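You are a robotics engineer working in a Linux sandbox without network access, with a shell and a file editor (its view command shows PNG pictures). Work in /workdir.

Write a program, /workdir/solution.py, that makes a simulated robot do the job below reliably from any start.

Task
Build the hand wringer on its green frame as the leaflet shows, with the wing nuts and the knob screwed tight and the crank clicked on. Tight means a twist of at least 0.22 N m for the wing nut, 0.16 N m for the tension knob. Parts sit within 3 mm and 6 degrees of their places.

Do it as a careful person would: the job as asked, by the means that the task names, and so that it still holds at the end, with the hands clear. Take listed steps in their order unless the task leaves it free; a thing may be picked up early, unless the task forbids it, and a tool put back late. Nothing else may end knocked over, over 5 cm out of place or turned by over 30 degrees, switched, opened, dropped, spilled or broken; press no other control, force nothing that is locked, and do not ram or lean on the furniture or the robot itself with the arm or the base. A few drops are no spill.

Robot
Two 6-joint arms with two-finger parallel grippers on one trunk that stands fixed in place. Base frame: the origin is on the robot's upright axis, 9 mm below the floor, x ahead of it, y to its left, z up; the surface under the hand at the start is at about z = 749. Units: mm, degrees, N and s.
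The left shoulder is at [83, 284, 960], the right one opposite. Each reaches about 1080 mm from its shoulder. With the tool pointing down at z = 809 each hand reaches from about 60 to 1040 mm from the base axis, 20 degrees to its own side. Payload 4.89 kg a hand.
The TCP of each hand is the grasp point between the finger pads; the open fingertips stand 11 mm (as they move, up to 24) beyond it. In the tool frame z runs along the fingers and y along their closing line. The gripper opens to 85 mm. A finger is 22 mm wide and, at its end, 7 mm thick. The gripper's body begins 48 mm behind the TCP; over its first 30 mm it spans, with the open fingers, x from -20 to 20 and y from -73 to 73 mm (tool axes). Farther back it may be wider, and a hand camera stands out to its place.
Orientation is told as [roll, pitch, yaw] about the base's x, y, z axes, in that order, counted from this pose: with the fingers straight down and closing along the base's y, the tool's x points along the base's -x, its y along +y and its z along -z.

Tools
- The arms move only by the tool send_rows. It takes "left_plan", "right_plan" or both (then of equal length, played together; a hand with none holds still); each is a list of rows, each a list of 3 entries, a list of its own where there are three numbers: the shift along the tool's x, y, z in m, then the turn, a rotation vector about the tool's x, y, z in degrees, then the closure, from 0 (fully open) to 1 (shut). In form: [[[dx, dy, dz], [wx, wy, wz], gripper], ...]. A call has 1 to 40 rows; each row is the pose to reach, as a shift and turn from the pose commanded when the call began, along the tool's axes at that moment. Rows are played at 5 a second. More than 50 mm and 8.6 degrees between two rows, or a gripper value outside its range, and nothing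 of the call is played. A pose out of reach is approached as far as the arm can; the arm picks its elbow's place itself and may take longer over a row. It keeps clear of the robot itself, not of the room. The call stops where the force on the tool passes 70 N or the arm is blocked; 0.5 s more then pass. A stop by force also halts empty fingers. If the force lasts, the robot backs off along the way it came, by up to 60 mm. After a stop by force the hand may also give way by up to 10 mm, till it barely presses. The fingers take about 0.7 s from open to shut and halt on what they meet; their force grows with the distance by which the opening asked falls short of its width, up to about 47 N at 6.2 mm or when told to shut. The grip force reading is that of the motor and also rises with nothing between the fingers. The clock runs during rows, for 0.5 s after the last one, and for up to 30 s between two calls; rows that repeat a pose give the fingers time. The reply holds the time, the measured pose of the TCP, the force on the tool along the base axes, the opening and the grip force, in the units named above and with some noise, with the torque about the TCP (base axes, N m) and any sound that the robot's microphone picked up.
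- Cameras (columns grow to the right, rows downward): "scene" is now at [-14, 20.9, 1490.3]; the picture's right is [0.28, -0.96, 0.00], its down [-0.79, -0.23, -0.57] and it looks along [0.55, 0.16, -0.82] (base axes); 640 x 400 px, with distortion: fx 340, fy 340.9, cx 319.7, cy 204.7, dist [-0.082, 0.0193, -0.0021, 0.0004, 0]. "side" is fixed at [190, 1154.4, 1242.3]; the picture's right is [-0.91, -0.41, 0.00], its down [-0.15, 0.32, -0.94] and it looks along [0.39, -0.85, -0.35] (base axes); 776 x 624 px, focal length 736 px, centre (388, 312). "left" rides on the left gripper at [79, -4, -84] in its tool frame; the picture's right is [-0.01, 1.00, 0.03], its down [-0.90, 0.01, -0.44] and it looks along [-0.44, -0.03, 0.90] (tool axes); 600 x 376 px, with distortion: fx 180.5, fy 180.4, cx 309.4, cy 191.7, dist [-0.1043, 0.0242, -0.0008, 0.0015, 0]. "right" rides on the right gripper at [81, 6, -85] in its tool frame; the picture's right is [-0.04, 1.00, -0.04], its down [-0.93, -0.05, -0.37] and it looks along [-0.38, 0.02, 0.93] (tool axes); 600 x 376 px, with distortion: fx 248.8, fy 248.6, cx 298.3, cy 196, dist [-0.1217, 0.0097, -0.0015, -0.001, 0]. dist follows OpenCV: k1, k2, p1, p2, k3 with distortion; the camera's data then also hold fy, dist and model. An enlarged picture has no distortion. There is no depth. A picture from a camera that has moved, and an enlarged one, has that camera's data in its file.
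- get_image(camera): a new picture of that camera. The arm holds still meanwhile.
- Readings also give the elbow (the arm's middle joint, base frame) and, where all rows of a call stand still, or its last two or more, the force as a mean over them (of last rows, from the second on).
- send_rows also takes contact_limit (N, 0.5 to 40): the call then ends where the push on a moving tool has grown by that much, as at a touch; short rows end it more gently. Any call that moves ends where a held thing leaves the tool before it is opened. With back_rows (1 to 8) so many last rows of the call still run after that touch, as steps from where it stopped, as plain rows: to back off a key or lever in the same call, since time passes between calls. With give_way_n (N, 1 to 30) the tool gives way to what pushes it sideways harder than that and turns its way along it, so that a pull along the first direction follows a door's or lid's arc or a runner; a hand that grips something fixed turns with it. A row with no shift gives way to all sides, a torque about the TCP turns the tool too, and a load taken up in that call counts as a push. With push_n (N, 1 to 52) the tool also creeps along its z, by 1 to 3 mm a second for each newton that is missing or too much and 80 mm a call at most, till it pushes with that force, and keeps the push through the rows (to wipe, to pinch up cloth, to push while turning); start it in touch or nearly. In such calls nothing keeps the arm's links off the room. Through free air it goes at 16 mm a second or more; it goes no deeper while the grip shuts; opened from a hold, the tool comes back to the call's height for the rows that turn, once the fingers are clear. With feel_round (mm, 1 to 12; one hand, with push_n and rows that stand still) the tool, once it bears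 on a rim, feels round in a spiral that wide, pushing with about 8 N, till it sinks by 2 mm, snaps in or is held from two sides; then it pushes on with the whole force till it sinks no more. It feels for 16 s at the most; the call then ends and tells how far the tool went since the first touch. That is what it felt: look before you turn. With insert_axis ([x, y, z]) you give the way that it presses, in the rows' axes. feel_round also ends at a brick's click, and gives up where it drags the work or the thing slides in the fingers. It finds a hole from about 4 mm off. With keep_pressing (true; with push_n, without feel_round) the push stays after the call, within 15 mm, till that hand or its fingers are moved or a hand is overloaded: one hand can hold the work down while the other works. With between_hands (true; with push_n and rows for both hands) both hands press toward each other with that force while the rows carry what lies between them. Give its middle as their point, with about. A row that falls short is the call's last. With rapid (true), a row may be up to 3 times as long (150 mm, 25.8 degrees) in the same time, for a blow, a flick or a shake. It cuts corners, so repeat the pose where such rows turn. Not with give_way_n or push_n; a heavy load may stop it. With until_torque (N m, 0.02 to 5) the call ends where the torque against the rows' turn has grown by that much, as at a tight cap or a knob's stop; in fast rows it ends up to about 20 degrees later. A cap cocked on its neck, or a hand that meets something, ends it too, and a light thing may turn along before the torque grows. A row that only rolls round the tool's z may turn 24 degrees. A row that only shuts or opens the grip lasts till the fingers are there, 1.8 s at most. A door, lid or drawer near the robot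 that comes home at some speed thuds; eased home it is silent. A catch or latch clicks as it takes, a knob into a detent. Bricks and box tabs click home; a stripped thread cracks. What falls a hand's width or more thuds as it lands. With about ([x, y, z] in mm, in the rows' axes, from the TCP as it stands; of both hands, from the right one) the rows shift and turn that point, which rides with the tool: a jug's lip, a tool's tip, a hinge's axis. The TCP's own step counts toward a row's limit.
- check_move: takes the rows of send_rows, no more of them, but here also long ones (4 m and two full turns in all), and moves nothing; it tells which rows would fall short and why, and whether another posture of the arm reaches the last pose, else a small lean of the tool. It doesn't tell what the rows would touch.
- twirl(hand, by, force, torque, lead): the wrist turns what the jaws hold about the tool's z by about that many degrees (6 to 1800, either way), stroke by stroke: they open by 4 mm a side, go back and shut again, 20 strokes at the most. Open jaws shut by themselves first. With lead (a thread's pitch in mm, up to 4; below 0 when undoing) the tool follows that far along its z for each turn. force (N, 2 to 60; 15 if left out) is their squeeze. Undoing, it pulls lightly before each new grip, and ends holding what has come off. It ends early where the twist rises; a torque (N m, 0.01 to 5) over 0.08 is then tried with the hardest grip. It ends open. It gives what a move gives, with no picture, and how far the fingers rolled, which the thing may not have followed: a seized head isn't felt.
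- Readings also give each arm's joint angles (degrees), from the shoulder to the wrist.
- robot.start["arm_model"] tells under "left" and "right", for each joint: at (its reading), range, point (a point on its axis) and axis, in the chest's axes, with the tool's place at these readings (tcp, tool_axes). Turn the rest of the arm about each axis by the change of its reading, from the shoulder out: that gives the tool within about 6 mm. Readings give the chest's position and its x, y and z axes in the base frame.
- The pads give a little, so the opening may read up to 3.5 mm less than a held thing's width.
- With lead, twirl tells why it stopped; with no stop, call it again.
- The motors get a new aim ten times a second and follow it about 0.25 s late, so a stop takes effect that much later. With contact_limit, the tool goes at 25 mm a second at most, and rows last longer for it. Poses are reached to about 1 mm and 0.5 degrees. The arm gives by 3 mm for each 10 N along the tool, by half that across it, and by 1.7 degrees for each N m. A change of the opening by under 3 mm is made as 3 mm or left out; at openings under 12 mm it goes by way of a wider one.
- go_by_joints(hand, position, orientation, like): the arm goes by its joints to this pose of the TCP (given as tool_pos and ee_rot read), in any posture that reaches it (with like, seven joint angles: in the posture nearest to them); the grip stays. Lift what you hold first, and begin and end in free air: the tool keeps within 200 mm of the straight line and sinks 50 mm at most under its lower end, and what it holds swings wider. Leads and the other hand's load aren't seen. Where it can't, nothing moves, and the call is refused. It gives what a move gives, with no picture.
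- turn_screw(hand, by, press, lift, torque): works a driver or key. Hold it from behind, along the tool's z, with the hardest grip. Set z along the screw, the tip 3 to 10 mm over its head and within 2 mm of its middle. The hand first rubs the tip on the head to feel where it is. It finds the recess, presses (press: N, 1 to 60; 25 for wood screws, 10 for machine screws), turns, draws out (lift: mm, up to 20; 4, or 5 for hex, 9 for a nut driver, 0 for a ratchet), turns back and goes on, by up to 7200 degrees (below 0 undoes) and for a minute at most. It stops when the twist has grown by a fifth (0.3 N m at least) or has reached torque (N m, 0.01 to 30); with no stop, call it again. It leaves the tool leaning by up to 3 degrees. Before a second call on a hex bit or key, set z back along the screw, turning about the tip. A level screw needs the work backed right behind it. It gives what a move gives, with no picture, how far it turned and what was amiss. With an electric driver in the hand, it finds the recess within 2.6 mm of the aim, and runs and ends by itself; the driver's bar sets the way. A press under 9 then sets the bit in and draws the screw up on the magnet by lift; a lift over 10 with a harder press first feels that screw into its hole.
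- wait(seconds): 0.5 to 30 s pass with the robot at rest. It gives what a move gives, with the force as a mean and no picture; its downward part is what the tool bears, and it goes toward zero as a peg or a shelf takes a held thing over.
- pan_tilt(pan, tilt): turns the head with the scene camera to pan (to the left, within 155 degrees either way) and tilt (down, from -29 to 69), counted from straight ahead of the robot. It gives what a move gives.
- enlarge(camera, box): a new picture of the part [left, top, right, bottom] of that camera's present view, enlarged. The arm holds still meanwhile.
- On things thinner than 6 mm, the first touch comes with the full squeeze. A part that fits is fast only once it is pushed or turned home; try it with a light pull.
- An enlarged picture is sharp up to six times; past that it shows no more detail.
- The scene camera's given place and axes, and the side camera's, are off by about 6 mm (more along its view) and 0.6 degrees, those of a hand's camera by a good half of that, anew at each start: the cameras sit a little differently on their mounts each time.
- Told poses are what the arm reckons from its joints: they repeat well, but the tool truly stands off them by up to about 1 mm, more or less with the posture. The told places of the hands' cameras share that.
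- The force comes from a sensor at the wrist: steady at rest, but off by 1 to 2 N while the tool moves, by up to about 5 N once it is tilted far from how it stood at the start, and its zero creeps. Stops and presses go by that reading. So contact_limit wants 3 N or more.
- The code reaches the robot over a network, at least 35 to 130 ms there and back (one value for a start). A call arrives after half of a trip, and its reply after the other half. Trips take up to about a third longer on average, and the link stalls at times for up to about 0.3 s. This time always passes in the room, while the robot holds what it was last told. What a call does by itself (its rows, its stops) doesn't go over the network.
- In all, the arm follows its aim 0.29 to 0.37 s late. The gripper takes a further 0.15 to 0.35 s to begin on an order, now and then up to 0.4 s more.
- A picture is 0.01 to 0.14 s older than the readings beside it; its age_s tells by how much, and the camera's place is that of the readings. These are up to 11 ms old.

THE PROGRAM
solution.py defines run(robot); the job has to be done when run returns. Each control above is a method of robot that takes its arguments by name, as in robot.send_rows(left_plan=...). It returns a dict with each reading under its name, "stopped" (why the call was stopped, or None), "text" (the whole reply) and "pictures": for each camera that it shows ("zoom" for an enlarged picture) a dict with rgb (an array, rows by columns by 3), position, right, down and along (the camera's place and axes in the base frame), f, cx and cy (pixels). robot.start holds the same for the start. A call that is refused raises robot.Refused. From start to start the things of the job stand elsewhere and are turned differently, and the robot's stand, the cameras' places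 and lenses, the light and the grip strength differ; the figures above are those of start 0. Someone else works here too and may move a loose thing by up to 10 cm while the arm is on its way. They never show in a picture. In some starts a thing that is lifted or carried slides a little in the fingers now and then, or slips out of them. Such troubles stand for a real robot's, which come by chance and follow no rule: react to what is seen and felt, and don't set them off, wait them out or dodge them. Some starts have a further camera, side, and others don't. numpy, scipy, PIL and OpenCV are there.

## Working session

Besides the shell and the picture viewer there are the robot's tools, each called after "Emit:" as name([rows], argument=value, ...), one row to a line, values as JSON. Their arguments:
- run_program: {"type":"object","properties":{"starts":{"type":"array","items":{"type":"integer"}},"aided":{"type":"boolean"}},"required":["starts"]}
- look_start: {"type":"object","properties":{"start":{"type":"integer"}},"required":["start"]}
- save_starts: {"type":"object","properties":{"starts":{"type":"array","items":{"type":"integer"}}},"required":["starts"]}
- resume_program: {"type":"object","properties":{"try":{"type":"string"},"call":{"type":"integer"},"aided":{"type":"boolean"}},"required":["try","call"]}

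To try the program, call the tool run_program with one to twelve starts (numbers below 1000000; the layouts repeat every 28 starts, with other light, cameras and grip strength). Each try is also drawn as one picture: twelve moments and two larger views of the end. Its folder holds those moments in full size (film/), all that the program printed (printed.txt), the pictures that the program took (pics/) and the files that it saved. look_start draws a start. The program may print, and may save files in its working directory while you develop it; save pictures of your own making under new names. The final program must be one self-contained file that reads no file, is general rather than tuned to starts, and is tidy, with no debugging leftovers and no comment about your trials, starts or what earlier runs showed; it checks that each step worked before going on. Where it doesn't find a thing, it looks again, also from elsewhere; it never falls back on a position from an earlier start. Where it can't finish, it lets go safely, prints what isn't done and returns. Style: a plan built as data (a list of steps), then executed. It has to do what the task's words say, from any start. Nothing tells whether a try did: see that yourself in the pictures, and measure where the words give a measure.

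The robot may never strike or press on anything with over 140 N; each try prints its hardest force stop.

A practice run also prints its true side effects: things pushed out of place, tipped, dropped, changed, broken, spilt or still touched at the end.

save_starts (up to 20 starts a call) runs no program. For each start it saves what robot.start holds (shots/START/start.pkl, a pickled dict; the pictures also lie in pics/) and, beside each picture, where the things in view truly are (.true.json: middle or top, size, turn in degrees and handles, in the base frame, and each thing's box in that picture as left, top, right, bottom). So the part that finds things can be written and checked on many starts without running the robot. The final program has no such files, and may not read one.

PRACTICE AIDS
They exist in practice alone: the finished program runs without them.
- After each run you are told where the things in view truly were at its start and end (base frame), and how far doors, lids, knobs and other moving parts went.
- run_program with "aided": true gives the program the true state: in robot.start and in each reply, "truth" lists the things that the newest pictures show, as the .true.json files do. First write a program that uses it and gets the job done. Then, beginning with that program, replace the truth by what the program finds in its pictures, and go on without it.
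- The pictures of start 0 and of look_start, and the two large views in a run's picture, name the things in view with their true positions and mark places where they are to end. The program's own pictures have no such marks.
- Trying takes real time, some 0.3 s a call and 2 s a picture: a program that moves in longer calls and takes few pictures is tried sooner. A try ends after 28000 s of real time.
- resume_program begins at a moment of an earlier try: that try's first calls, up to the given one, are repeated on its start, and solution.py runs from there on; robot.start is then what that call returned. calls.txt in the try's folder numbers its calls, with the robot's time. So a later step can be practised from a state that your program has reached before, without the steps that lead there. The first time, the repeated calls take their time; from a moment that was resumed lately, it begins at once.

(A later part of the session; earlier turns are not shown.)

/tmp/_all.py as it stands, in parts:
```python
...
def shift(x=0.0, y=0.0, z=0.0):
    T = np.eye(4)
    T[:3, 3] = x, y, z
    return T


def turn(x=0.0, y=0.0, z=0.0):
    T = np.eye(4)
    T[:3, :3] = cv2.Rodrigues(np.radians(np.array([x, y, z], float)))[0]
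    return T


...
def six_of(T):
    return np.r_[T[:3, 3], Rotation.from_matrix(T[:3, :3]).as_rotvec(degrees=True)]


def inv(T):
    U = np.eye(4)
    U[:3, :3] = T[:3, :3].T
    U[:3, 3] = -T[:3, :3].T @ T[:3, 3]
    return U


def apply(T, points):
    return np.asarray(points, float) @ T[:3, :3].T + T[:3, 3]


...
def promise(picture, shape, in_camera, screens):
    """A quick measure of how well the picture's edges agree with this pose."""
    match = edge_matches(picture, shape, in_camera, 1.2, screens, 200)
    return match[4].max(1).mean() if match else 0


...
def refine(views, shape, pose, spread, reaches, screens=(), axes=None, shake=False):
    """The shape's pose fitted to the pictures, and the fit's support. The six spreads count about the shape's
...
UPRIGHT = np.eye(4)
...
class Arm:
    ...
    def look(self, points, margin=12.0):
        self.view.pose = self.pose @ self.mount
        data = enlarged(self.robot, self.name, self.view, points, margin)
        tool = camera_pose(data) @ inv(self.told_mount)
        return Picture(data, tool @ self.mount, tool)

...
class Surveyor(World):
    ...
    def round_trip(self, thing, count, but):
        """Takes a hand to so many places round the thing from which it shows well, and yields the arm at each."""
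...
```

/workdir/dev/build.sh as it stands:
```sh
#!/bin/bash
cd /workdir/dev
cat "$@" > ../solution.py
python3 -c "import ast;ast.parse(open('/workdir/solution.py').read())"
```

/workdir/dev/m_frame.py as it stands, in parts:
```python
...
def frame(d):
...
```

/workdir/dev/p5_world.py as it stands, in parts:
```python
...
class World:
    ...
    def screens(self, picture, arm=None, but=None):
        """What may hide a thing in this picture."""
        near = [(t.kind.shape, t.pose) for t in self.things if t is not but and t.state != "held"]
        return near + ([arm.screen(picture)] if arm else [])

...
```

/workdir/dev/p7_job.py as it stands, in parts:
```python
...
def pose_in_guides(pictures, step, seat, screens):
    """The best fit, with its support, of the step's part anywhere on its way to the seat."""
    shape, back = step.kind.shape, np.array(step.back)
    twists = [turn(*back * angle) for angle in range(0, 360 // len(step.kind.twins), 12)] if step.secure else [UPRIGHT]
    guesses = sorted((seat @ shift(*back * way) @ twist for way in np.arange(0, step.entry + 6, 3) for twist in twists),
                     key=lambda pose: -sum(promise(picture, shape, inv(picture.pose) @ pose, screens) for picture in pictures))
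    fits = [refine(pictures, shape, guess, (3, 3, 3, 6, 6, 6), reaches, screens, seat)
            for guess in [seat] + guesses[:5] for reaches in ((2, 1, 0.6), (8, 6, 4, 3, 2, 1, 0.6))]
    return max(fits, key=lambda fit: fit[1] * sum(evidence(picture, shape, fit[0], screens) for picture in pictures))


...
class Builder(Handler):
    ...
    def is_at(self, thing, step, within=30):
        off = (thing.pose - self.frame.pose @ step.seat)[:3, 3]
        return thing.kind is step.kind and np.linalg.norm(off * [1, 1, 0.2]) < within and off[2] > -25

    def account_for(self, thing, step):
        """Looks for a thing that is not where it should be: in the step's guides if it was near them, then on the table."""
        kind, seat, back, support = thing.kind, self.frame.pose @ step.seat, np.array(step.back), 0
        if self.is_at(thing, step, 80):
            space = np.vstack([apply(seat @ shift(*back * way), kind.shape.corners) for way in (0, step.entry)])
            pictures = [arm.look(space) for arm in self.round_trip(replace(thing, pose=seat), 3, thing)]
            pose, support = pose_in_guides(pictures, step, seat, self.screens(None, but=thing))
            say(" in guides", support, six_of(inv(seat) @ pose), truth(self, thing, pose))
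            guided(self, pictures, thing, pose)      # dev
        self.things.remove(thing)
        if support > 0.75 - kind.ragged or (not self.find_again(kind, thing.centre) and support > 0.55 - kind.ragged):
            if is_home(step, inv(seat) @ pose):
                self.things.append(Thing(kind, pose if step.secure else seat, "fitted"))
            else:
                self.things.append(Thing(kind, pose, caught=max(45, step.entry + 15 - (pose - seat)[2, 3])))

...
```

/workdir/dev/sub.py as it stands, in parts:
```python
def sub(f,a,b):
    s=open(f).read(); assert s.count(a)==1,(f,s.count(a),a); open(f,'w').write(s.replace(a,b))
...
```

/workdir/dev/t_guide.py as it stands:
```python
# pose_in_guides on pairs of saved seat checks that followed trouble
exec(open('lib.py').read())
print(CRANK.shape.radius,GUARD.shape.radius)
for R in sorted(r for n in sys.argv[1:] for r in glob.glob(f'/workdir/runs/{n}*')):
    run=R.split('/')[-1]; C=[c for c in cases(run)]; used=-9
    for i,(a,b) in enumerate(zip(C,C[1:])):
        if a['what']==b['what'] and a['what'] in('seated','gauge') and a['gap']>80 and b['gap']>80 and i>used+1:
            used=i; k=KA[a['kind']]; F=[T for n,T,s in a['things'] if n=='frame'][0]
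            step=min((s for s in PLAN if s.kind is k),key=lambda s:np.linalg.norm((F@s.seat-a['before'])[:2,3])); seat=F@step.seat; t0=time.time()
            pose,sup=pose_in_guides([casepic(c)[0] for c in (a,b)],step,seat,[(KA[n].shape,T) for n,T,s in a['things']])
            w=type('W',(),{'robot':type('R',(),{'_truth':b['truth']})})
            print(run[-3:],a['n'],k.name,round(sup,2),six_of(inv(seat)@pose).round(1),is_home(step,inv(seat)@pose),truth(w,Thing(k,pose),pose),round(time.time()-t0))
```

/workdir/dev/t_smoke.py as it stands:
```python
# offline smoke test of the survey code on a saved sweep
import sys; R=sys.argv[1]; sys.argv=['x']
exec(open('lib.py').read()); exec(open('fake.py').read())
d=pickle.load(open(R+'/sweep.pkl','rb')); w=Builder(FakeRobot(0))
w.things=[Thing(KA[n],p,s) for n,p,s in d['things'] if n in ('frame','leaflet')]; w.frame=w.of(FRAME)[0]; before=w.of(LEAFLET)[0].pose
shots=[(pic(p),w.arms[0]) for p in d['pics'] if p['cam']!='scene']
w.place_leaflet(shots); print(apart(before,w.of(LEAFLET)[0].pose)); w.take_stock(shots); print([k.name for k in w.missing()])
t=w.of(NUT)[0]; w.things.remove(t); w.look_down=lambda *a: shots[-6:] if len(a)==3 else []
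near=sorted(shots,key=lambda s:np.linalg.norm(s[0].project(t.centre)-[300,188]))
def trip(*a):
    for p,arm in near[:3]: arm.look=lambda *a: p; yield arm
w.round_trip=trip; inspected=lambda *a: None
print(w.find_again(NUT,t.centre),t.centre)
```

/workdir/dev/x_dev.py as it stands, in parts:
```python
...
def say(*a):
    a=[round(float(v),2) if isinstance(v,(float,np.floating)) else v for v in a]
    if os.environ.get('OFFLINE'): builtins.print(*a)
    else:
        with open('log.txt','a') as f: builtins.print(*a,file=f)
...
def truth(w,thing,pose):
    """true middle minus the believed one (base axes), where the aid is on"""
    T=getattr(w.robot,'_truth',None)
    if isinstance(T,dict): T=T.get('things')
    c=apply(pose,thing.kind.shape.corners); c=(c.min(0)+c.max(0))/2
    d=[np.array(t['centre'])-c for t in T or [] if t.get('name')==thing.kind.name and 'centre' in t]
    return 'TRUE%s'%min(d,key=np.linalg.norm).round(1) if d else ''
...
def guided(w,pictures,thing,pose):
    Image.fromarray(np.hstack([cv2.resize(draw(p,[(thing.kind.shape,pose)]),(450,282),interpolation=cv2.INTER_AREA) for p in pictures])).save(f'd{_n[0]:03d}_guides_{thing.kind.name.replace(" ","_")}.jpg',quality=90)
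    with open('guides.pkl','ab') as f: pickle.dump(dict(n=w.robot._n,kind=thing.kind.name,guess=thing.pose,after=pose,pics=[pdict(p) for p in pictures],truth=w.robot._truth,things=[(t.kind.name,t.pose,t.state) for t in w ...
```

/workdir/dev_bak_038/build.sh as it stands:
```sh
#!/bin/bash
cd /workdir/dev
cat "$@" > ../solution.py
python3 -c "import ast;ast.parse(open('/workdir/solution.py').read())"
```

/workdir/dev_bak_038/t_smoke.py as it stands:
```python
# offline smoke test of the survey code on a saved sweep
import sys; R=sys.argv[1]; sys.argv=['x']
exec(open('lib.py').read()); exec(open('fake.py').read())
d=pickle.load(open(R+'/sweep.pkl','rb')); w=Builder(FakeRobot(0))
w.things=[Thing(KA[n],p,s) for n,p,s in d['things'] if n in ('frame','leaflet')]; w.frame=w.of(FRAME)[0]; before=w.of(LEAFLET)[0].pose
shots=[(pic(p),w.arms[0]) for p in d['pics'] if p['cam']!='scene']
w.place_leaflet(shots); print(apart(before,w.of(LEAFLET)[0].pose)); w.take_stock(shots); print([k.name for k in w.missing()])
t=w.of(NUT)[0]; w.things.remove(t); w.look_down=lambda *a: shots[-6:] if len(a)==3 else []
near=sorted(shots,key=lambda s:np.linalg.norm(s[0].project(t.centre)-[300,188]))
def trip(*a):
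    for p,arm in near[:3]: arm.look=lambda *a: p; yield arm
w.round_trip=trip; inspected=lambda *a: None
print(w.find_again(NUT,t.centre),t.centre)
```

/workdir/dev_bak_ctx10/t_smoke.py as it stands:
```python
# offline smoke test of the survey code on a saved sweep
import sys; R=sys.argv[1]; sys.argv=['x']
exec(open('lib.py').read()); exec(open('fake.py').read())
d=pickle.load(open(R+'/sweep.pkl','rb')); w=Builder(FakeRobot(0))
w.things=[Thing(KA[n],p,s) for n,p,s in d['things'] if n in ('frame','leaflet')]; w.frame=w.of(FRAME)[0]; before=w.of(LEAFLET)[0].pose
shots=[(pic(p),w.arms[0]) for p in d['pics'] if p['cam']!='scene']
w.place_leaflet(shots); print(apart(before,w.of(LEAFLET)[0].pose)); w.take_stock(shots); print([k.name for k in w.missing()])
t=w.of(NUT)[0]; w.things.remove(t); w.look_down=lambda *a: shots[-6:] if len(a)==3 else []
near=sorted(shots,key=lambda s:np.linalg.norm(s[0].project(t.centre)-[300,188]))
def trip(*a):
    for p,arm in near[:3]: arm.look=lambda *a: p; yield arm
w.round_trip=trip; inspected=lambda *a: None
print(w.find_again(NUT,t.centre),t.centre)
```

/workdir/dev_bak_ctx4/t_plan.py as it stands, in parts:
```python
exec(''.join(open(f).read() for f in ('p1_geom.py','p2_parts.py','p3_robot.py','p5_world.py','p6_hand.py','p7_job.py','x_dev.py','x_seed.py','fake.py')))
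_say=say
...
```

```bash
cd /workdir/dev; cat p5b_survey.py
```

```text
# ---------------------------------------------------------------- looking round

MOUNT_SPREAD = (3, 3, 5, 0.35, 0.35, 0.35)


def variety(tools):
    """How much the orientations of these poses differ, about all axes."""
    turns = np.array([tool[:3, :3] for tool in tools])
    turns -= turns.mean(0)
    return round(np.linalg.det(np.einsum("kij,kil->jl", turns, turns) + 0.01 * np.eye(3)), 9)


class Surveyor(World):
    def viewpoints(self, arm, target, length, leans=(0, 18, 36), margin=25):
        """The tool's poses from which its camera, at that length, has the target well clear of the fingers."""
        aim = arm.mount[:3, 3] + length * np.array([-0.26, 0, 0.966])
        for yaw, lean in itertools.product(sorted(range(-150, 181, 30), key=abs), leans):
            tool = shift(*target) @ turn(z=yaw) @ turn(y=-lean) @ DOWN @ shift(*-aim)
            if self.is_clear(arm, [tool], FULL_GAP, margin) and abs(arm.posture(tool)[1]) < 160:
                yield tool

    def overhead(self, picture, space, arm=None, but=None):
        return Overhead(picture, space, self.screens(picture, arm, but))

    def find_frame(self):
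        """Finds the frame and the leaflet roughly, with the head's camera."""
        for arm in self.arms:
            self.go(arm, None, FULL_GAP)
        space = box((350, 1150), (-400, 600), (self.table, self.table + 260))
        for pan, tilt in ((12, 50), (-5, 42), (25, 56)):
            self.robot.pan_tilt(pan=pan, tilt=tilt)
            view = self.overhead(Picture(self.robot.get_image(camera="scene")["pictures"]["scene"]), space)
            keep("scene", view.source)
            for kind, least in ((FRAME, 0.4), (LEAFLET, 0.28)):
                if not self.of(kind):
                    self.things += [Thing(kind, pose, "fixed") for _, pose, _ in search([view], [kind], [], (least,))]
            if len(self.things) == 2:
                break
        if not self.of(FRAME):
            raise Trouble("the frame is not in sight")
        self.frame = self.of(FRAME)[0]

    def mount_by_pads(self, arm):
        """How the hand's camera sits, going by where it shows the open pads; and that fit's merit."""
        picture = Picture(self.robot.get_image(camera=arm.name)["pictures"][arm.name])

        def place(x, _):
            return inv(arm.told_mount @ motion(x))
        fit = max((fit_edges([picture], PADS, place, MOUNT_SPREAD, (3, 2, 1.2, 0.8), start=np.r_[start, 0, 0, 0])
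                   for start in box((-6, -2, 2, 6), (-6, -2, 2, 6), (-8, 0, 8))), key=lambda fit: fit.merit)
        say("pads", arm.name, fit.merit, fit.x)
        return arm.told_mount @ motion(fit.x), fit.merit

    def view_frame(self, arm):
        """Pictures of the frame from all round, each with its arm and with the frame's pose in the camera's axes."""
        choice, tools, views, merit = list(self.viewpoints(arm, self.frame.centre, 390, margin=40)), [], [], 0
        while choice and len(tools) < 4:
            tools.append(choice.pop(int(np.argmax([variety(tools + [tool]) for tool in choice]))))
        for tool in sorted(tools, key=lambda T: arm.side * arm.posture(T)[1]):
            try:
                self.go(arm, tool, FULL_GAP)
            except Trouble:
                continue
            if merit < 0.92:
                arm.mount, merit = max((arm.mount, merit), self.mount_by_pads(arm), key=lambda fit: fit[1])
            picture = arm.look(self.frame.corners, 25)
            view = self.overhead(picture, self.around(self.frame.centre, 220, STUD_TOP), arm, self.frame)
            pose, ray = view.match(FRAME, [self.frame.pose], 55)[0][1], unit(self.frame.centre - picture.pose[:3, 3])
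            for depth in (0, -10, 10, -20, 20):
                fit, support = refine([picture], FRAME.shape, shift(*ray * depth) @ pose, (8, 8, 8, 0.5, 0.5, 2),
                                      (8, 6, 4, 3, 2, 1.5, 1, 0.7), [arm.screen(picture)])
                if support > 0.62:
                    self.frame.pose = upright(fit)
                    views.append((picture, arm, inv(picture.pose) @ fit))
                    break
            say("frame view", arm.name, support, depth, six_of(fit))
        if len(views) < 2:
            raise Trouble("the frame does not show well enough")
        return views

    def calibrate(self, views):
        """Finds the frame exactly, and how each hand's camera truly sits."""
        spread, middle = np.array((8, 8, 8, 2) + 2 * MOUNT_SPREAD), shift(*FRAME.shape.centre)

        def unpack(x):
            return (self.frame.pose @ motion(np.r_[x[:3], 0, 0, x[3]]),
                    {arm: arm.told_mount @ motion(six) for arm, six in zip(self.arms, x[4:].reshape(2, 6))})

        def misfit(x):
            frame, mounts = unpack(x)
            return np.concatenate(
                [x / spread] + [six_of(mounts[arm] @ inv(arm.mount)) / np.repeat((0.15, 0.5), 3) for arm in self.arms]
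                + [six_of(inv(frame @ middle) @ picture.tool @ mounts[arm] @ fit @ middle) / np.repeat((0.4, 0.15), 3)
                   for picture, arm, fit in views])
        fit = least_squares(misfit, np.zeros(len(spread)), loss="soft_l1", x_scale=spread)      # dev
        say("calibrated", fit.x[4:], np.abs(fit.fun).max(), six_of(self.frame.pose))
        self.frame.pose, mounts = unpack(least_squares(misfit, np.zeros(len(spread)), loss="soft_l1", x_scale=spread).x)
        for picture, arm, _ in views:
            arm.mount = mounts[arm]
            picture.pose = picture.tool @ arm.mount
            keep("cal", picture)

    def around(self, point, reach, height=110):
        return box(pm(reach), pm(reach), (0, height)) + [point[0], point[1], self.table]

    def look_down(self, spot, length, half, turned=0):
        """A picture of the table round the spot from above, with the arm that took it, if a hand gets there."""
        target = np.r_[spot[:2], self.table]
        for arm in sorted(self.arms, key=lambda arm: np.linalg.norm(arm.shoulder - target)):
            tools = list(itertools.islice(self.viewpoints(arm, target, length, (-10, 8, 25), 30), 4 * turned + 1))
            if tools and not arm.load and self.way_to(arm, tools[-1]):
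                self.go(arm, tools[-1], FULL_GAP)
                patch = shift(*target) @ turn(z=heading(tools[-1][:3, 0]))
                picture = arm.look(apply(patch, box(pm(0.6 * half), pm(half), (0,))), 0)
                keep("sweep", picture)
                return [(picture, arm)]
        return []

    def missing(self):
        return [kind for kind in LOOSE for _ in range(kind.count - len(self.of(kind)))]

    def add_found(self, views, wanted, leasts):
        for kind, pose, score in search(views, wanted, self.screens(None), leasts):
            self.things.append(Thing(kind, pose))
            self.things[-1].score = score

    def take_stock(self, shots):
        """Finds whatever is not yet known in the pictures, the large things first."""
        space = box((-370, 340), (-660, 620), (0, 110)) + self.frame.pose[:3, 3]
        views = [self.overhead(picture, space, arm) for picture, arm in shots]
        self.add_found(views, [kind for kind in self.missing() if kind.shape.radius > 35], (0.6, 0.47))
        rollers = self.of(GREY, "loose") + self.of(WHITE, "loose")
        if len(rollers) == 2 and not self.of(CRADLE):
            x, y, _ = (rollers[0].pose + rollers[1].pose)[:3, 3] / 2
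            self.things.append(Thing(CRADLE, shift(x, y, self.table) @ turn(z=heading(rollers[0].pose[:3, 0])), "fixed"))
            for view in views:
                view.cover(CRADLE.shape, self.things[-1].pose)
        self.add_found(views, self.missing(), (0.5, 0.42))

    def place_leaflet(self, shots):
        for leaflet in self.of(LEAFLET):
            space = self.around(leaflet.centre, 260, 200)
            views = [self.overhead(picture, space, arm, leaflet) for picture, arm in shots]
            for view in views:
                view.maps["print"] //= 10
            pivot = shift(*leaflet.centre)
            poses = [pivot @ turn(z=yaw) @ inv(pivot) @ lifted(leaflet.pose, self.table - leaflet.pose[2, 3]) for yaw in range(-10, 11, 2)]
            starts = sorted((max(view.match(LEAFLET, poses, 45), key=lambda m: m[0]) for view in views), key=lambda m: -m[0])
            fits = []
            for start in [shift(dx) @ pose for _, pose, _ in starts[:3] for dx in (0, 12)] + poses[::2]:
                fits.append(refine([view.source for view in views], LEAFLET.shape, start, (15, 15, 0.3, 0.05, 0.05, 8),
                                   (18, 12, 8, 5, 3, 2), [(FRAME.shape, self.frame.pose)]))
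                if fits[-1][1] > 0.62:
                    break
            say("leaflet", [(round(f[1], 2), six_of(f[0])[[0, 1, 5]]) for f in fits])
            leaflet.pose = max(fits, key=lambda fit: fit[1])[0]

    def scan_table(self, turned=0):
        offsets = ((-160, -400), (90, -380), (-190, -20), (170, 0), (110, 400), (-160, 380))
        return [shot for offset in offsets for shot in self.look_down(self.frame.pose[:2, 3] + offset, 470 - 70 * turned, 320, turned)]

    def survey(self):
        self.find_frame()
        views = [view for arm in self.arms for view in self.view_frame(arm)]
        self.calibrate(views)
        shots = [view[:2] for view in views] + self.scan_table()
        self.place_leaflet(shots)
        self.take_stock(shots)
        if self.missing():
            self.take_stock(self.scan_table(1))
        self.area = np.vstack([thing.corners[:, :2] for thing in self.things if thing.kind is not LEAFLET])
        say("survey", [(t.kind.name, round(t.score, 2)) for t in self.things if getattr(t, "score", 1) < 0.5], [k.name for k in self.missing()])

    def share_shown(self, eye, thing, but):
        """How much of the thing is not hidden from the eye by the others."""
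        points = apply(thing.pose, thing.kind.shape.skin[::len(thing.kind.shape.skin) // 60 + 1])
        shown = np.ones(len(points), bool)
        for shape, pose in self.screens(None, but=but):
            shown &= ~shape.hides(apply(inv(pose), eye), apply(inv(pose), points))
        return shown.mean()

    def round_trip(self, thing, count, but):
        """Takes a hand to so many places round the thing from which it shows well, and yields the arm at each."""
        choices, rays, last = [], [], None
        for arm, length in itertools.product(self.arms, thing.kind.shape.radius + np.array((190, 280, 380))):
            for tool in self.viewpoints(arm, thing.centre, length, (-10, 10, 30), 15) if not arm.load else ():
                eye = apply(tool, arm.mount[:3, 3])
                choices.append((self.share_shown(eye, thing, but) - length / 600, unit(eye - thing.centre), arm, tool))
        while choices and len(rays) < count:
            worth = [shown + 0.15 * (arm is last) + 0.8 * min([np.linalg.norm(ray - other) for other in rays] or [ray[2]])
                     for shown, ray, arm, _ in choices]
            _, ray, arm, tool = choices.pop(int(np.argmax(worth)))
            if self.way_to(arm, tool):
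                self.go(arm, tool, FULL_GAP)
                rays.append(ray)
                last = arm
                yield arm

    def inspect(self, thing):
        """Looks at a thing closely, from several sides, to tell how it lies; returns whether it is what it seemed."""
        space = self.around(thing.centre, thing.kind.shape.radius + 30, max(40, np.ptp(thing.corners[:, 2])))
        views = []
        for arm in self.round_trip(thing, 3, thing):
            picture = arm.look(space, 0)
            views.append(Overhead(picture, space, [(UPPER_FRAME, self.frame.pose), arm.screen(picture)]))
        if not views:
            return False
        guess = thing.pose      # dev
        thing.pose, support = best_pose(views, thing.kind, thing.pose, self.backdrop(thing))
        score = rate(views, thing.kind, thing.pose)
        say(" inspect", thing.kind.name, support, score, thing.centre, thing.pose[2, :3], truth(self, thing, thing.pose))
        inspected(self, views, thing, guess)      # dev
        clashes = any(overlap(thing.kind.shape, thing.pose, *other) for other in self.backdrop(thing))
        return support + 2 * score + thing.kind.ragged > (1.9 if clashes else 1.5)

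    def backdrop(self, but=None, paint=""):
        """The shapes among which a thing that has fallen is looked for; with a paint, only the frame, the leaflet
        and those of that paint."""
        return [(UPPER_FRAME if t is self.frame else t.kind.shape, t.pose) for t in self.things
                if t is not but and t.state not in ("held", "lost") and (paint in t.kind.paints or t.kind in FACING)]

    def find_again(self, kind, spot):
        """Looks for a thing that is not where it was: round that spot first, then all over the table.
        Returns whether it is found."""
        half, mirages = kind.shape.radius + 120, []
        space = box((-420, 380), (-700, 680), (0, 110)) + self.frame.pose[:3, 3]
        for look in (lambda: self.look_down(spot, 2 * half + 30, 1.6 * half) + self.look_down(spot, 440, 400, 1),
                     self.scan_table, lambda: self.scan_table(1)):
            shots = look()
            for known in (self.backdrop(), self.backdrop(paint=kind.paints.split()[0])):
                views = [Overhead(picture, space, known + [arm.screen(picture)]) for picture, arm in shots]
                seen = sorted(sightings(views, kind, kind.faces + kind.tumbled, known, 3), key=lambda s: -s[0])
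                say(" sightings", kind.name, [(round(s, 2), apply(T, kind.shape.centre)[:2].round().tolist()) for s, T in seen[:5]])
                for score, pose in seen:
                    thing = Thing(kind, pose)
                    if score > 0.38 and all(np.linalg.norm(thing.centre - other) > 25 for other in mirages):
                        mirages.append(thing.centre)
                        self.things.append(thing)
                        if self.inspect(thing):
                            return True
                        self.things.remove(thing)
        return False
```

```bash
cd /workdir/dev; cat p5_world.py; cat sub.py
```

```text
# ---------------------------------------------------------------- what stands where, and the ways between

@dataclass(eq=False)
class Thing:
    kind: Kind
    pose: np.ndarray
    state: str = "loose"      # or "held", "lost", "fitted", "fixed"
    caught: float = 0.0       # how far it has to be lifted to come out of its guides

    @property
    def corners(self):
        return apply(self.pose, self.kind.shape.corners)

    @property
    def centre(self):
        return apply(self.pose, self.kind.shape.centre)


@dataclass
class Load:
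    thing: Thing
    grasp: Grasp
    pose: np.ndarray          # of the thing, in the tool's axes
    gap: float = 0.0

    def tool_at(self, pose):
        """The tool's pose that brings the thing to this pose."""
        spin = heading((self.grasp.pose @ self.pose)[:3, 0]) if self.thing.kind.round else 0
        return pose @ turn(z=spin) @ inv(self.pose)


def lifted(pose, height):
    return shift(z=height) @ pose


def backed(tool, length):
    return tool @ shift(z=-length)


def lean_and_yaw(tool):
    """The tool's orientation as a lean from straight down, after a turn about the upright."""
    axis = np.cross(-Z, tool[:3, 2])
    lean = unit(axis) * math.degrees(math.atan2(np.linalg.norm(axis), -tool[2, 2]))
    return lean, heading(-(turn(*-lean) @ tool)[:3, 0])


def eased(arm, tool, most):
    """The tool's pose, leaned about its fingertips by as little as brings it within reach."""
    tips, axis = shift(*apply(tool, 15 * Z)), unit(np.cross(tool[:3, 3] - arm.shoulder, Z))
    leaned = (tips @ turn(*axis * angle) @ inv(tips) @ tool for angle in np.arange(0, most, 0.5))
    return next((pose for pose in leaned if arm.posture(pose)), tool)


BENCH_HEIGHT = 745.0      # a first guess, till the frame is found
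MOST_LEEWAY = 70


class World:
    LINK_RADIUS = 62.0

    def __init__(self, robot):
        self.robot = robot
        self.arms = [Arm(robot, "left"), Arm(robot, "right")]
        self.things = []
        self.frame = None
        self.area = None          # points that span the part of the table which is in use
        self.misses = []          # the tools' poses at which the fingers got no hold

    @property
    def table(self):
        return self.frame.pose[2, 3] if self.frame else BENCH_HEIGHT

    def of(self, kind, state=None):
        return [thing for thing in self.things if thing.kind is kind and state in (None, thing.state)]

    def screens(self, picture, arm=None, but=None):
        """What may hide a thing in this picture."""
        near = [(t.kind.shape, t.pose) for t in self.things if t is not but and t.state != "held"]
        return near + ([arm.screen(picture)] if arm else [])

    def clearance(self, arm, tool, gap, load=None, skip=(), limit=25.0, floor=True):
        """How far the hand, its arm and its load keep from everything, up to the limit; None if out of reach."""
        posture = arm.posture(tool)
        if posture is None:
            return None
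        links = posture[2]
        bodies = [(gripper(round(gap)), tool)] + ([(load.thing.kind.shape, tool @ load.pose)] if load else [])
        if floor:
            limit = min(limit, min(apply(T, s.corners)[:, 2].min() for s, T in bodies) - self.table + 1)
        limit = min(limit, links[:, 2].min() - self.LINK_RADIUS - self.table)
        for thing in self.things:
            if thing.state != "held" and thing not in skip and not (load and thing is load.thing):
                for shape, pose in bodies:
                    limit = distance(shape, pose, thing.kind.shape, thing.pose, limit)
                near = links[np.linalg.norm(links - thing.centre, axis=1) < thing.kind.shape.radius + 80]
                if len(near):
                    skin = apply(thing.pose, thing.kind.shape.skin[::3])
                    limit = min(limit, np.linalg.norm(near[:, None] - skin, axis=2).min() - self.LINK_RADIUS,
                                -thing.kind.shape.depth(apply(inv(thing.pose), near)).max() + 25)
        return limit

    def is_clear(self, arm, tools, gap, margin, **more):
        for tool in tools:
            room = self.clearance(arm, tool, gap, limit=margin, **more)
            if room is None or room < margin:
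                return False
        return True

    def sweep(self, arm, A, B, height):
        """Up from A to the height, across to over B and down; the wrist keeps away from its stop."""
        (lean_a, yaw_a), (lean_b, yaw_b) = lean_and_yaw(A), lean_and_yaw(B)
        ends = [arm.posture(T) for T in (A, B)]
        yaw_a, yaw_b = (yaw if end is None else end[0] + end[1] + wrap(yaw - end[0] - end[1])
                        for yaw, end in zip((yaw_a, yaw_b), ends))
        a, b = np.r_[A[:2, 3], max(height, A[2, 3]), lean_a, yaw_a], np.r_[B[:2, 3], max(height, B[2, 3]), lean_b, yaw_b]
        n = max(1, math.ceil(np.linalg.norm((b - a)[:3]) / 40),
                math.ceil((np.linalg.norm(lean_b - lean_a) + abs(yaw_b - yaw_a)) / 8))
        across = [shift(*v[:3]) @ turn(*v[3:6]) @ turn(z=v[6]) @ DOWN for v in np.linspace(a, b, n + 1)]
        rise = between(A, across[0]) if height > A[2, 3] + 0.5 else []
        sink = between(across[-1], B) if height > B[2, 3] + 0.5 else []
        return rise, across, sink

    def straight_route(self, arm, A, B, gap, load):
        """A low, clear way for the tool up from A, straight across and down to B, or None."""
        room = [self.clearance(arm, T, gap, load) for T in (A, B)]
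        if room[1] is None or (room[0] is None and arm.leeway < MOST_LEEWAY):
            return None
        room = [-99 if r is None else min(r - 1.5, 12) for r in room]
        low, high = sorted((A[2, 3], B[2, 3]))

        @functools.lru_cache(None)
        def free_above(end, height):
            return room[end] == -99 or self.is_clear(arm, [lifted((A, B)[end], height)], gap, min(room[end], 2.5), load=load)
        for height in np.r_[np.arange(high, max(high + 1, self.table + 480), 30), np.arange(high - 50, low - 50, -50)]:
            rise, across, sink = self.sweep(arm, A, B, height)
            postures = [arm.posture(T) for T in across[1:]]
            spun = [posture[1] for posture in postures if posture]
            halves = [T for a, b in zip(across[:-1], across[1:]) for T in between(a, b, 21, 4.2)]
            if all(postures) and np.abs(spun).max() < 174 and (np.abs(np.diff(spun)) < 60).all() \
                    and all(free_above(end, h) for end in (0, 1) for h in range(15, int(height - (A, B)[end][2, 3]) + 1, 15)) \
                    and self.is_clear(arm, halves[:-1], gap, max(room) if np.linalg.norm((A - B)[:2, 3]) > 80 else min(room), load=load):
                return rise + across[1:] + sink
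        return None

    def route(self, arm, A, B, gap, load=None):
        """A clear way from A to B, if need be with a step away from the frame or round by the robot's side; or None."""
        way, outward = self.straight_route(arm, A, B, gap, load), self.frame.pose[:3, 0] if self.frame else X
        if way or arm.posture(B) is None:
            return way
        asides = [shift(*outward * length) @ T for length in (-35, 35, -70, 70) for T in (A, B)]
        rounds = [upright_tool(x, arm.side * y, self.table + 350) for x, y in ((470, 250), (400, 60), (560, 480))]
        overs = [eased(arm, upright_tool(*T[:2, 3], self.table + height, lean_and_yaw(T)[1]), 40) for height in (310, 370) for T in (A, B)]
        for via in [backed(A, 60), backed(B, 60)] + overs + asides[:4] + rounds + asides[4:]:
            first = self.is_clear(arm, [via], gap, 4, load=load) and self.straight_route(arm, A, via, gap, load)
            second = first and self.straight_route(arm, via, B, gap, load)
            if second:
                return first + second
        return None

    def way_to(self, arm, goal, gap=None):
        """A clear way from where the hand is, if need be one that is less easy for the arm; or None."""
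        way = None
        for leeway in (0, 15, 35, MOST_LEEWAY):
            arm.leeway = leeway
            way = way or self.route(arm, arm.aim, goal, max(arm.gap, gap or 0, 0), arm.load)
        arm.leeway = 0
        return way

    def park_pose(self, arm):
        return upright_tool(330, arm.side * 740, self.table + 380, arm.side * 45)

    def go(self, arm, goal, gap=None):
        """Takes the tool to the goal, with the other arm out of the way."""
        other = self.arms[1 - self.arms.index(arm)]
        if goal is not None and apart(other.pose, self.park_pose(other))[0] > 20:
            self.go(other, None)
        goal = self.park_pose(arm) if goal is None else goal
        roomy = self.way_to(arm, goal, gap)
        way = roomy or self.way_to(arm, goal)
        if way is None:
            raise Trouble("no clear way for the %s arm" % arm.name)
        arm.follow(way, gap if roomy else None, settle=2)
        if not roomy:
            arm.set_gap(gap)
        if 3 < apart(arm.pose, goal)[0] < 60:
            arm.settle_at(goal)
        if apart(arm.pose, goal)[0] > 8:
            arm.barred.append(backed(goal, arm.hand)[:3, 3])
            raise Trouble("the %s arm fell short" % arm.name)
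def sub(f,a,b):
    s=open(f).read(); assert s.count(a)==1,(f,s.count(a),a); open(f,'w').write(s.replace(a,b))
def cut(f,a,b,new):
    """replace from a up to (not including) b; b None = to the end"""
    s=open(f).read(); assert s.count(a)==1,(f,s.count(a),a); i=s.index(a); j=len(s) if b is None else s.index(b,i+1); open(f,'w').write(s[:i]+new+s[j:])
```

```bash
cd /workdir/dev; PYTHONPATH=. python3 - <<'E'
from sub import *
sub('p7_job.py','''    twists = [turn(*back * angle) for angle in range(0, 360 // len(step.kind.twins), 12)] if step.secure else [UPRIGHT]
    guesses = sorted((seat @ shift(*back * way) @ twist for way in np.arange(0, step.entry + 6, 3) for twist in twists),
                     key=lambda pose: -sum(promise(picture, shape, inv(picture.pose) @ pose, screens) for picture in pictures))
    fits = [refine(pictures, shape, guess, (3, 3, 3, 6, 6, 6), reaches, screens, seat)
''','''    twists = [turn(*back * angle) for angle in range(0, 360 // len(step.kind.twins), 12)] if step.secure else [UPRIGHT]
    tilts = [UPRIGHT] + [turn(*25 * axis) for axis in (X, -X, Y, -Y) if step.thread]
    guesses = sorted((seat @ shift(*back * way) @ twist @ tilt for way in np.arange(0, step.entry + 6, 3) for twist in twists for tilt in tilts),
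                     key=lambda pose: -sum(promise(picture, shape, inv(picture.pose) @ pose, screens) for picture in pictures))
    fits = [refine(pictures, shape, guess, (3, 3, 3, 6, 6, 6), reaches, screens, seat)
''')
sub('p7_job.py','''        kind, seat, back, support = thing.kind, self.frame.pose @ step.seat, np.array(step.back), 0
        if self.is_at(thing, step, 80):
            space = np.vstack([apply(seat @ shift(*back * way), kind.shape.corners) for way in (0, step.entry)])
            pictures = [arm.look(space) for arm in self.round_trip(replace(thing, pose=seat), 3, thing)]
            pose, support = pose_in_guides(pictures, step, seat, self.screens(None, but=thing))
            say(" in guides", support, six_of(inv(seat) @ pose), truth(self, thing, pose))
            guided(self, pictures, thing, pose)      # dev
''','''        kind, seat = thing.kind, self.frame.pose @ step.seat
        space = np.vstack([apply(seat @ shift(*way * np.array(step.back)), kind.shape.corners) for way in (0, step.entry)])
        pictures = [arm.look(space) for arm in self.round_trip(replace(thing, pose=seat), 3, thing)] if self.is_at(thing, step, 80) else []
        pose, support = pose_in_guides(pictures, step, seat, self.screens(None, but=thing)) if pictures else (seat, 0)
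        if pictures: say(" in guides", support, six_of(inv(seat) @ pose), truth(self, thing, pose))      # dev
        if pictures: guided(self, pictures, thing, pose)      # dev
''')
E
./build.sh $(cat PARTS) x_dev.py; time python3 t_guide.py 035 2>&1 | tail -20
```

```text
58.62260656095054 64.33849936080263
217 81 pale bearing block 0.34 [ 1.4 11.8 46.5 19.   6.  -6.9] False TRUE[   5.2 -160.7 -103.5] 1
219 285 white roller 0.92 [ 0.2 -6.9  0.4  0.  -2.1  0.2] False TRUE[ 1.2 -1.2  0.7] 1
219 344 dark bearing block 0.92 [-0.4  0.3 18.2  3.4  0.6 -0.1] False TRUE[-0.1 -0.3  0.5] 1
219 439 dark bearing block 0.98 [-0.1  1.  18.4  5.2 -1.9 -0. ] False TRUE[-0.5 -0.8  0.7] 1
220 88 pale bearing block 0.37 [ 1.3  1.  54.   2.9 -2.8 -0.2] False TRUE[  77.4  -84.8 -110.9] 1
220 437 wing nut 0.89 [  0.1   0.6  13.   27.8 -17.6  96.5] False TRUE[ 0.3  1.8 -2.4] 5
220 527 wing nut 0.82 [  0.1   0.5  12.7  28.2 -17.9  96.5] False TRUE[ 0.4  2.  -2.1] 5
220 587 wing nut 0.83 [  0.2   0.7  12.7  28.1 -17.9  96.5] False TRUE[ 0.3  1.8 -2.1] 5
220 657 wing nut 0.79 [  0.2   0.7  12.5  25.2 -23.1  95.6] False TRUE[-0.3  2.3 -2.9] 5
real	0m25.428s
user	0m26.974s
sys	0m0.124s
```

```bash
cd /workdir/dev; (timeout 280 python3 t_smoke.py ../runs/031_start204 2>&1 | tail -5) & (timeout 280 python3 t_plan.py ../runs/037_start230/state_cal.pkl ../runs/037_start231/state_cal.pkl 2>&1 | tail -8); wait
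```

```text
[]
 sightings wing nut [(np.float64(0.67), [445.0, 346.0]), (np.float64(0.14), [778.0, 618.0]), (np.float64(0.14), [778.0, 618.0]), (np.float64(0.14), [779.0, 618.0]), (np.float64(0.12), [661.0, 541.0])]
  best pose [(48, np.float64(0.86), np.float64(0.63), [0.3, 1.0, -0.0]), (54, np.float64(0.81), np.float64(0.65), [-0.0, 1.0, -0.0]), (54, np.float64(0.81), np.float64(0.65), [-0.0, 1.0, -0.0]), (59, np.float64(0.86), np.float64(0.65), [-0.2, 1.0, 0.0]), (57, np.float64(0.84), np.float64(0.65), [-0.1, 1.0, -0.0])]
 inspect wing nut 0.86 0.65 [445.83 345.76 757.2 ] [-0.19  0.98  0.  ] 
True [444.93 345.77 757.58]
037_start230 [] drip:l0 pale:l4@20 pale:l2@74 grey:l1 white:l1 dark:l0@14 dark:r0@12 coil:l1 coil:r0 press:r0 gear:l0 top:l0 wing:l4 Tl0 wing:r4 Tl0 tensi:r2 Tl0 feed:l0/22 feed:l0/22 crank:r0 | 39 2113
037_start231 [] drip:l0 pale:l5@16 (Rr) (Rr) pale:r0@74 cpu9 grey:l1 white:l1 dark:l0@14 dark:l0@12 coil:l0 coil:l1 press:l0 gear:l0 top:r2 wing:l4 Tl0 (DRAWl36,4.6,28) (Rl[0.  0.6 0.8]) wing:l0 Tl0 cpu18 tensi:r2 Tl0 feed:l0/22 feed:l2/22 crank:r0 | 57 2301
```

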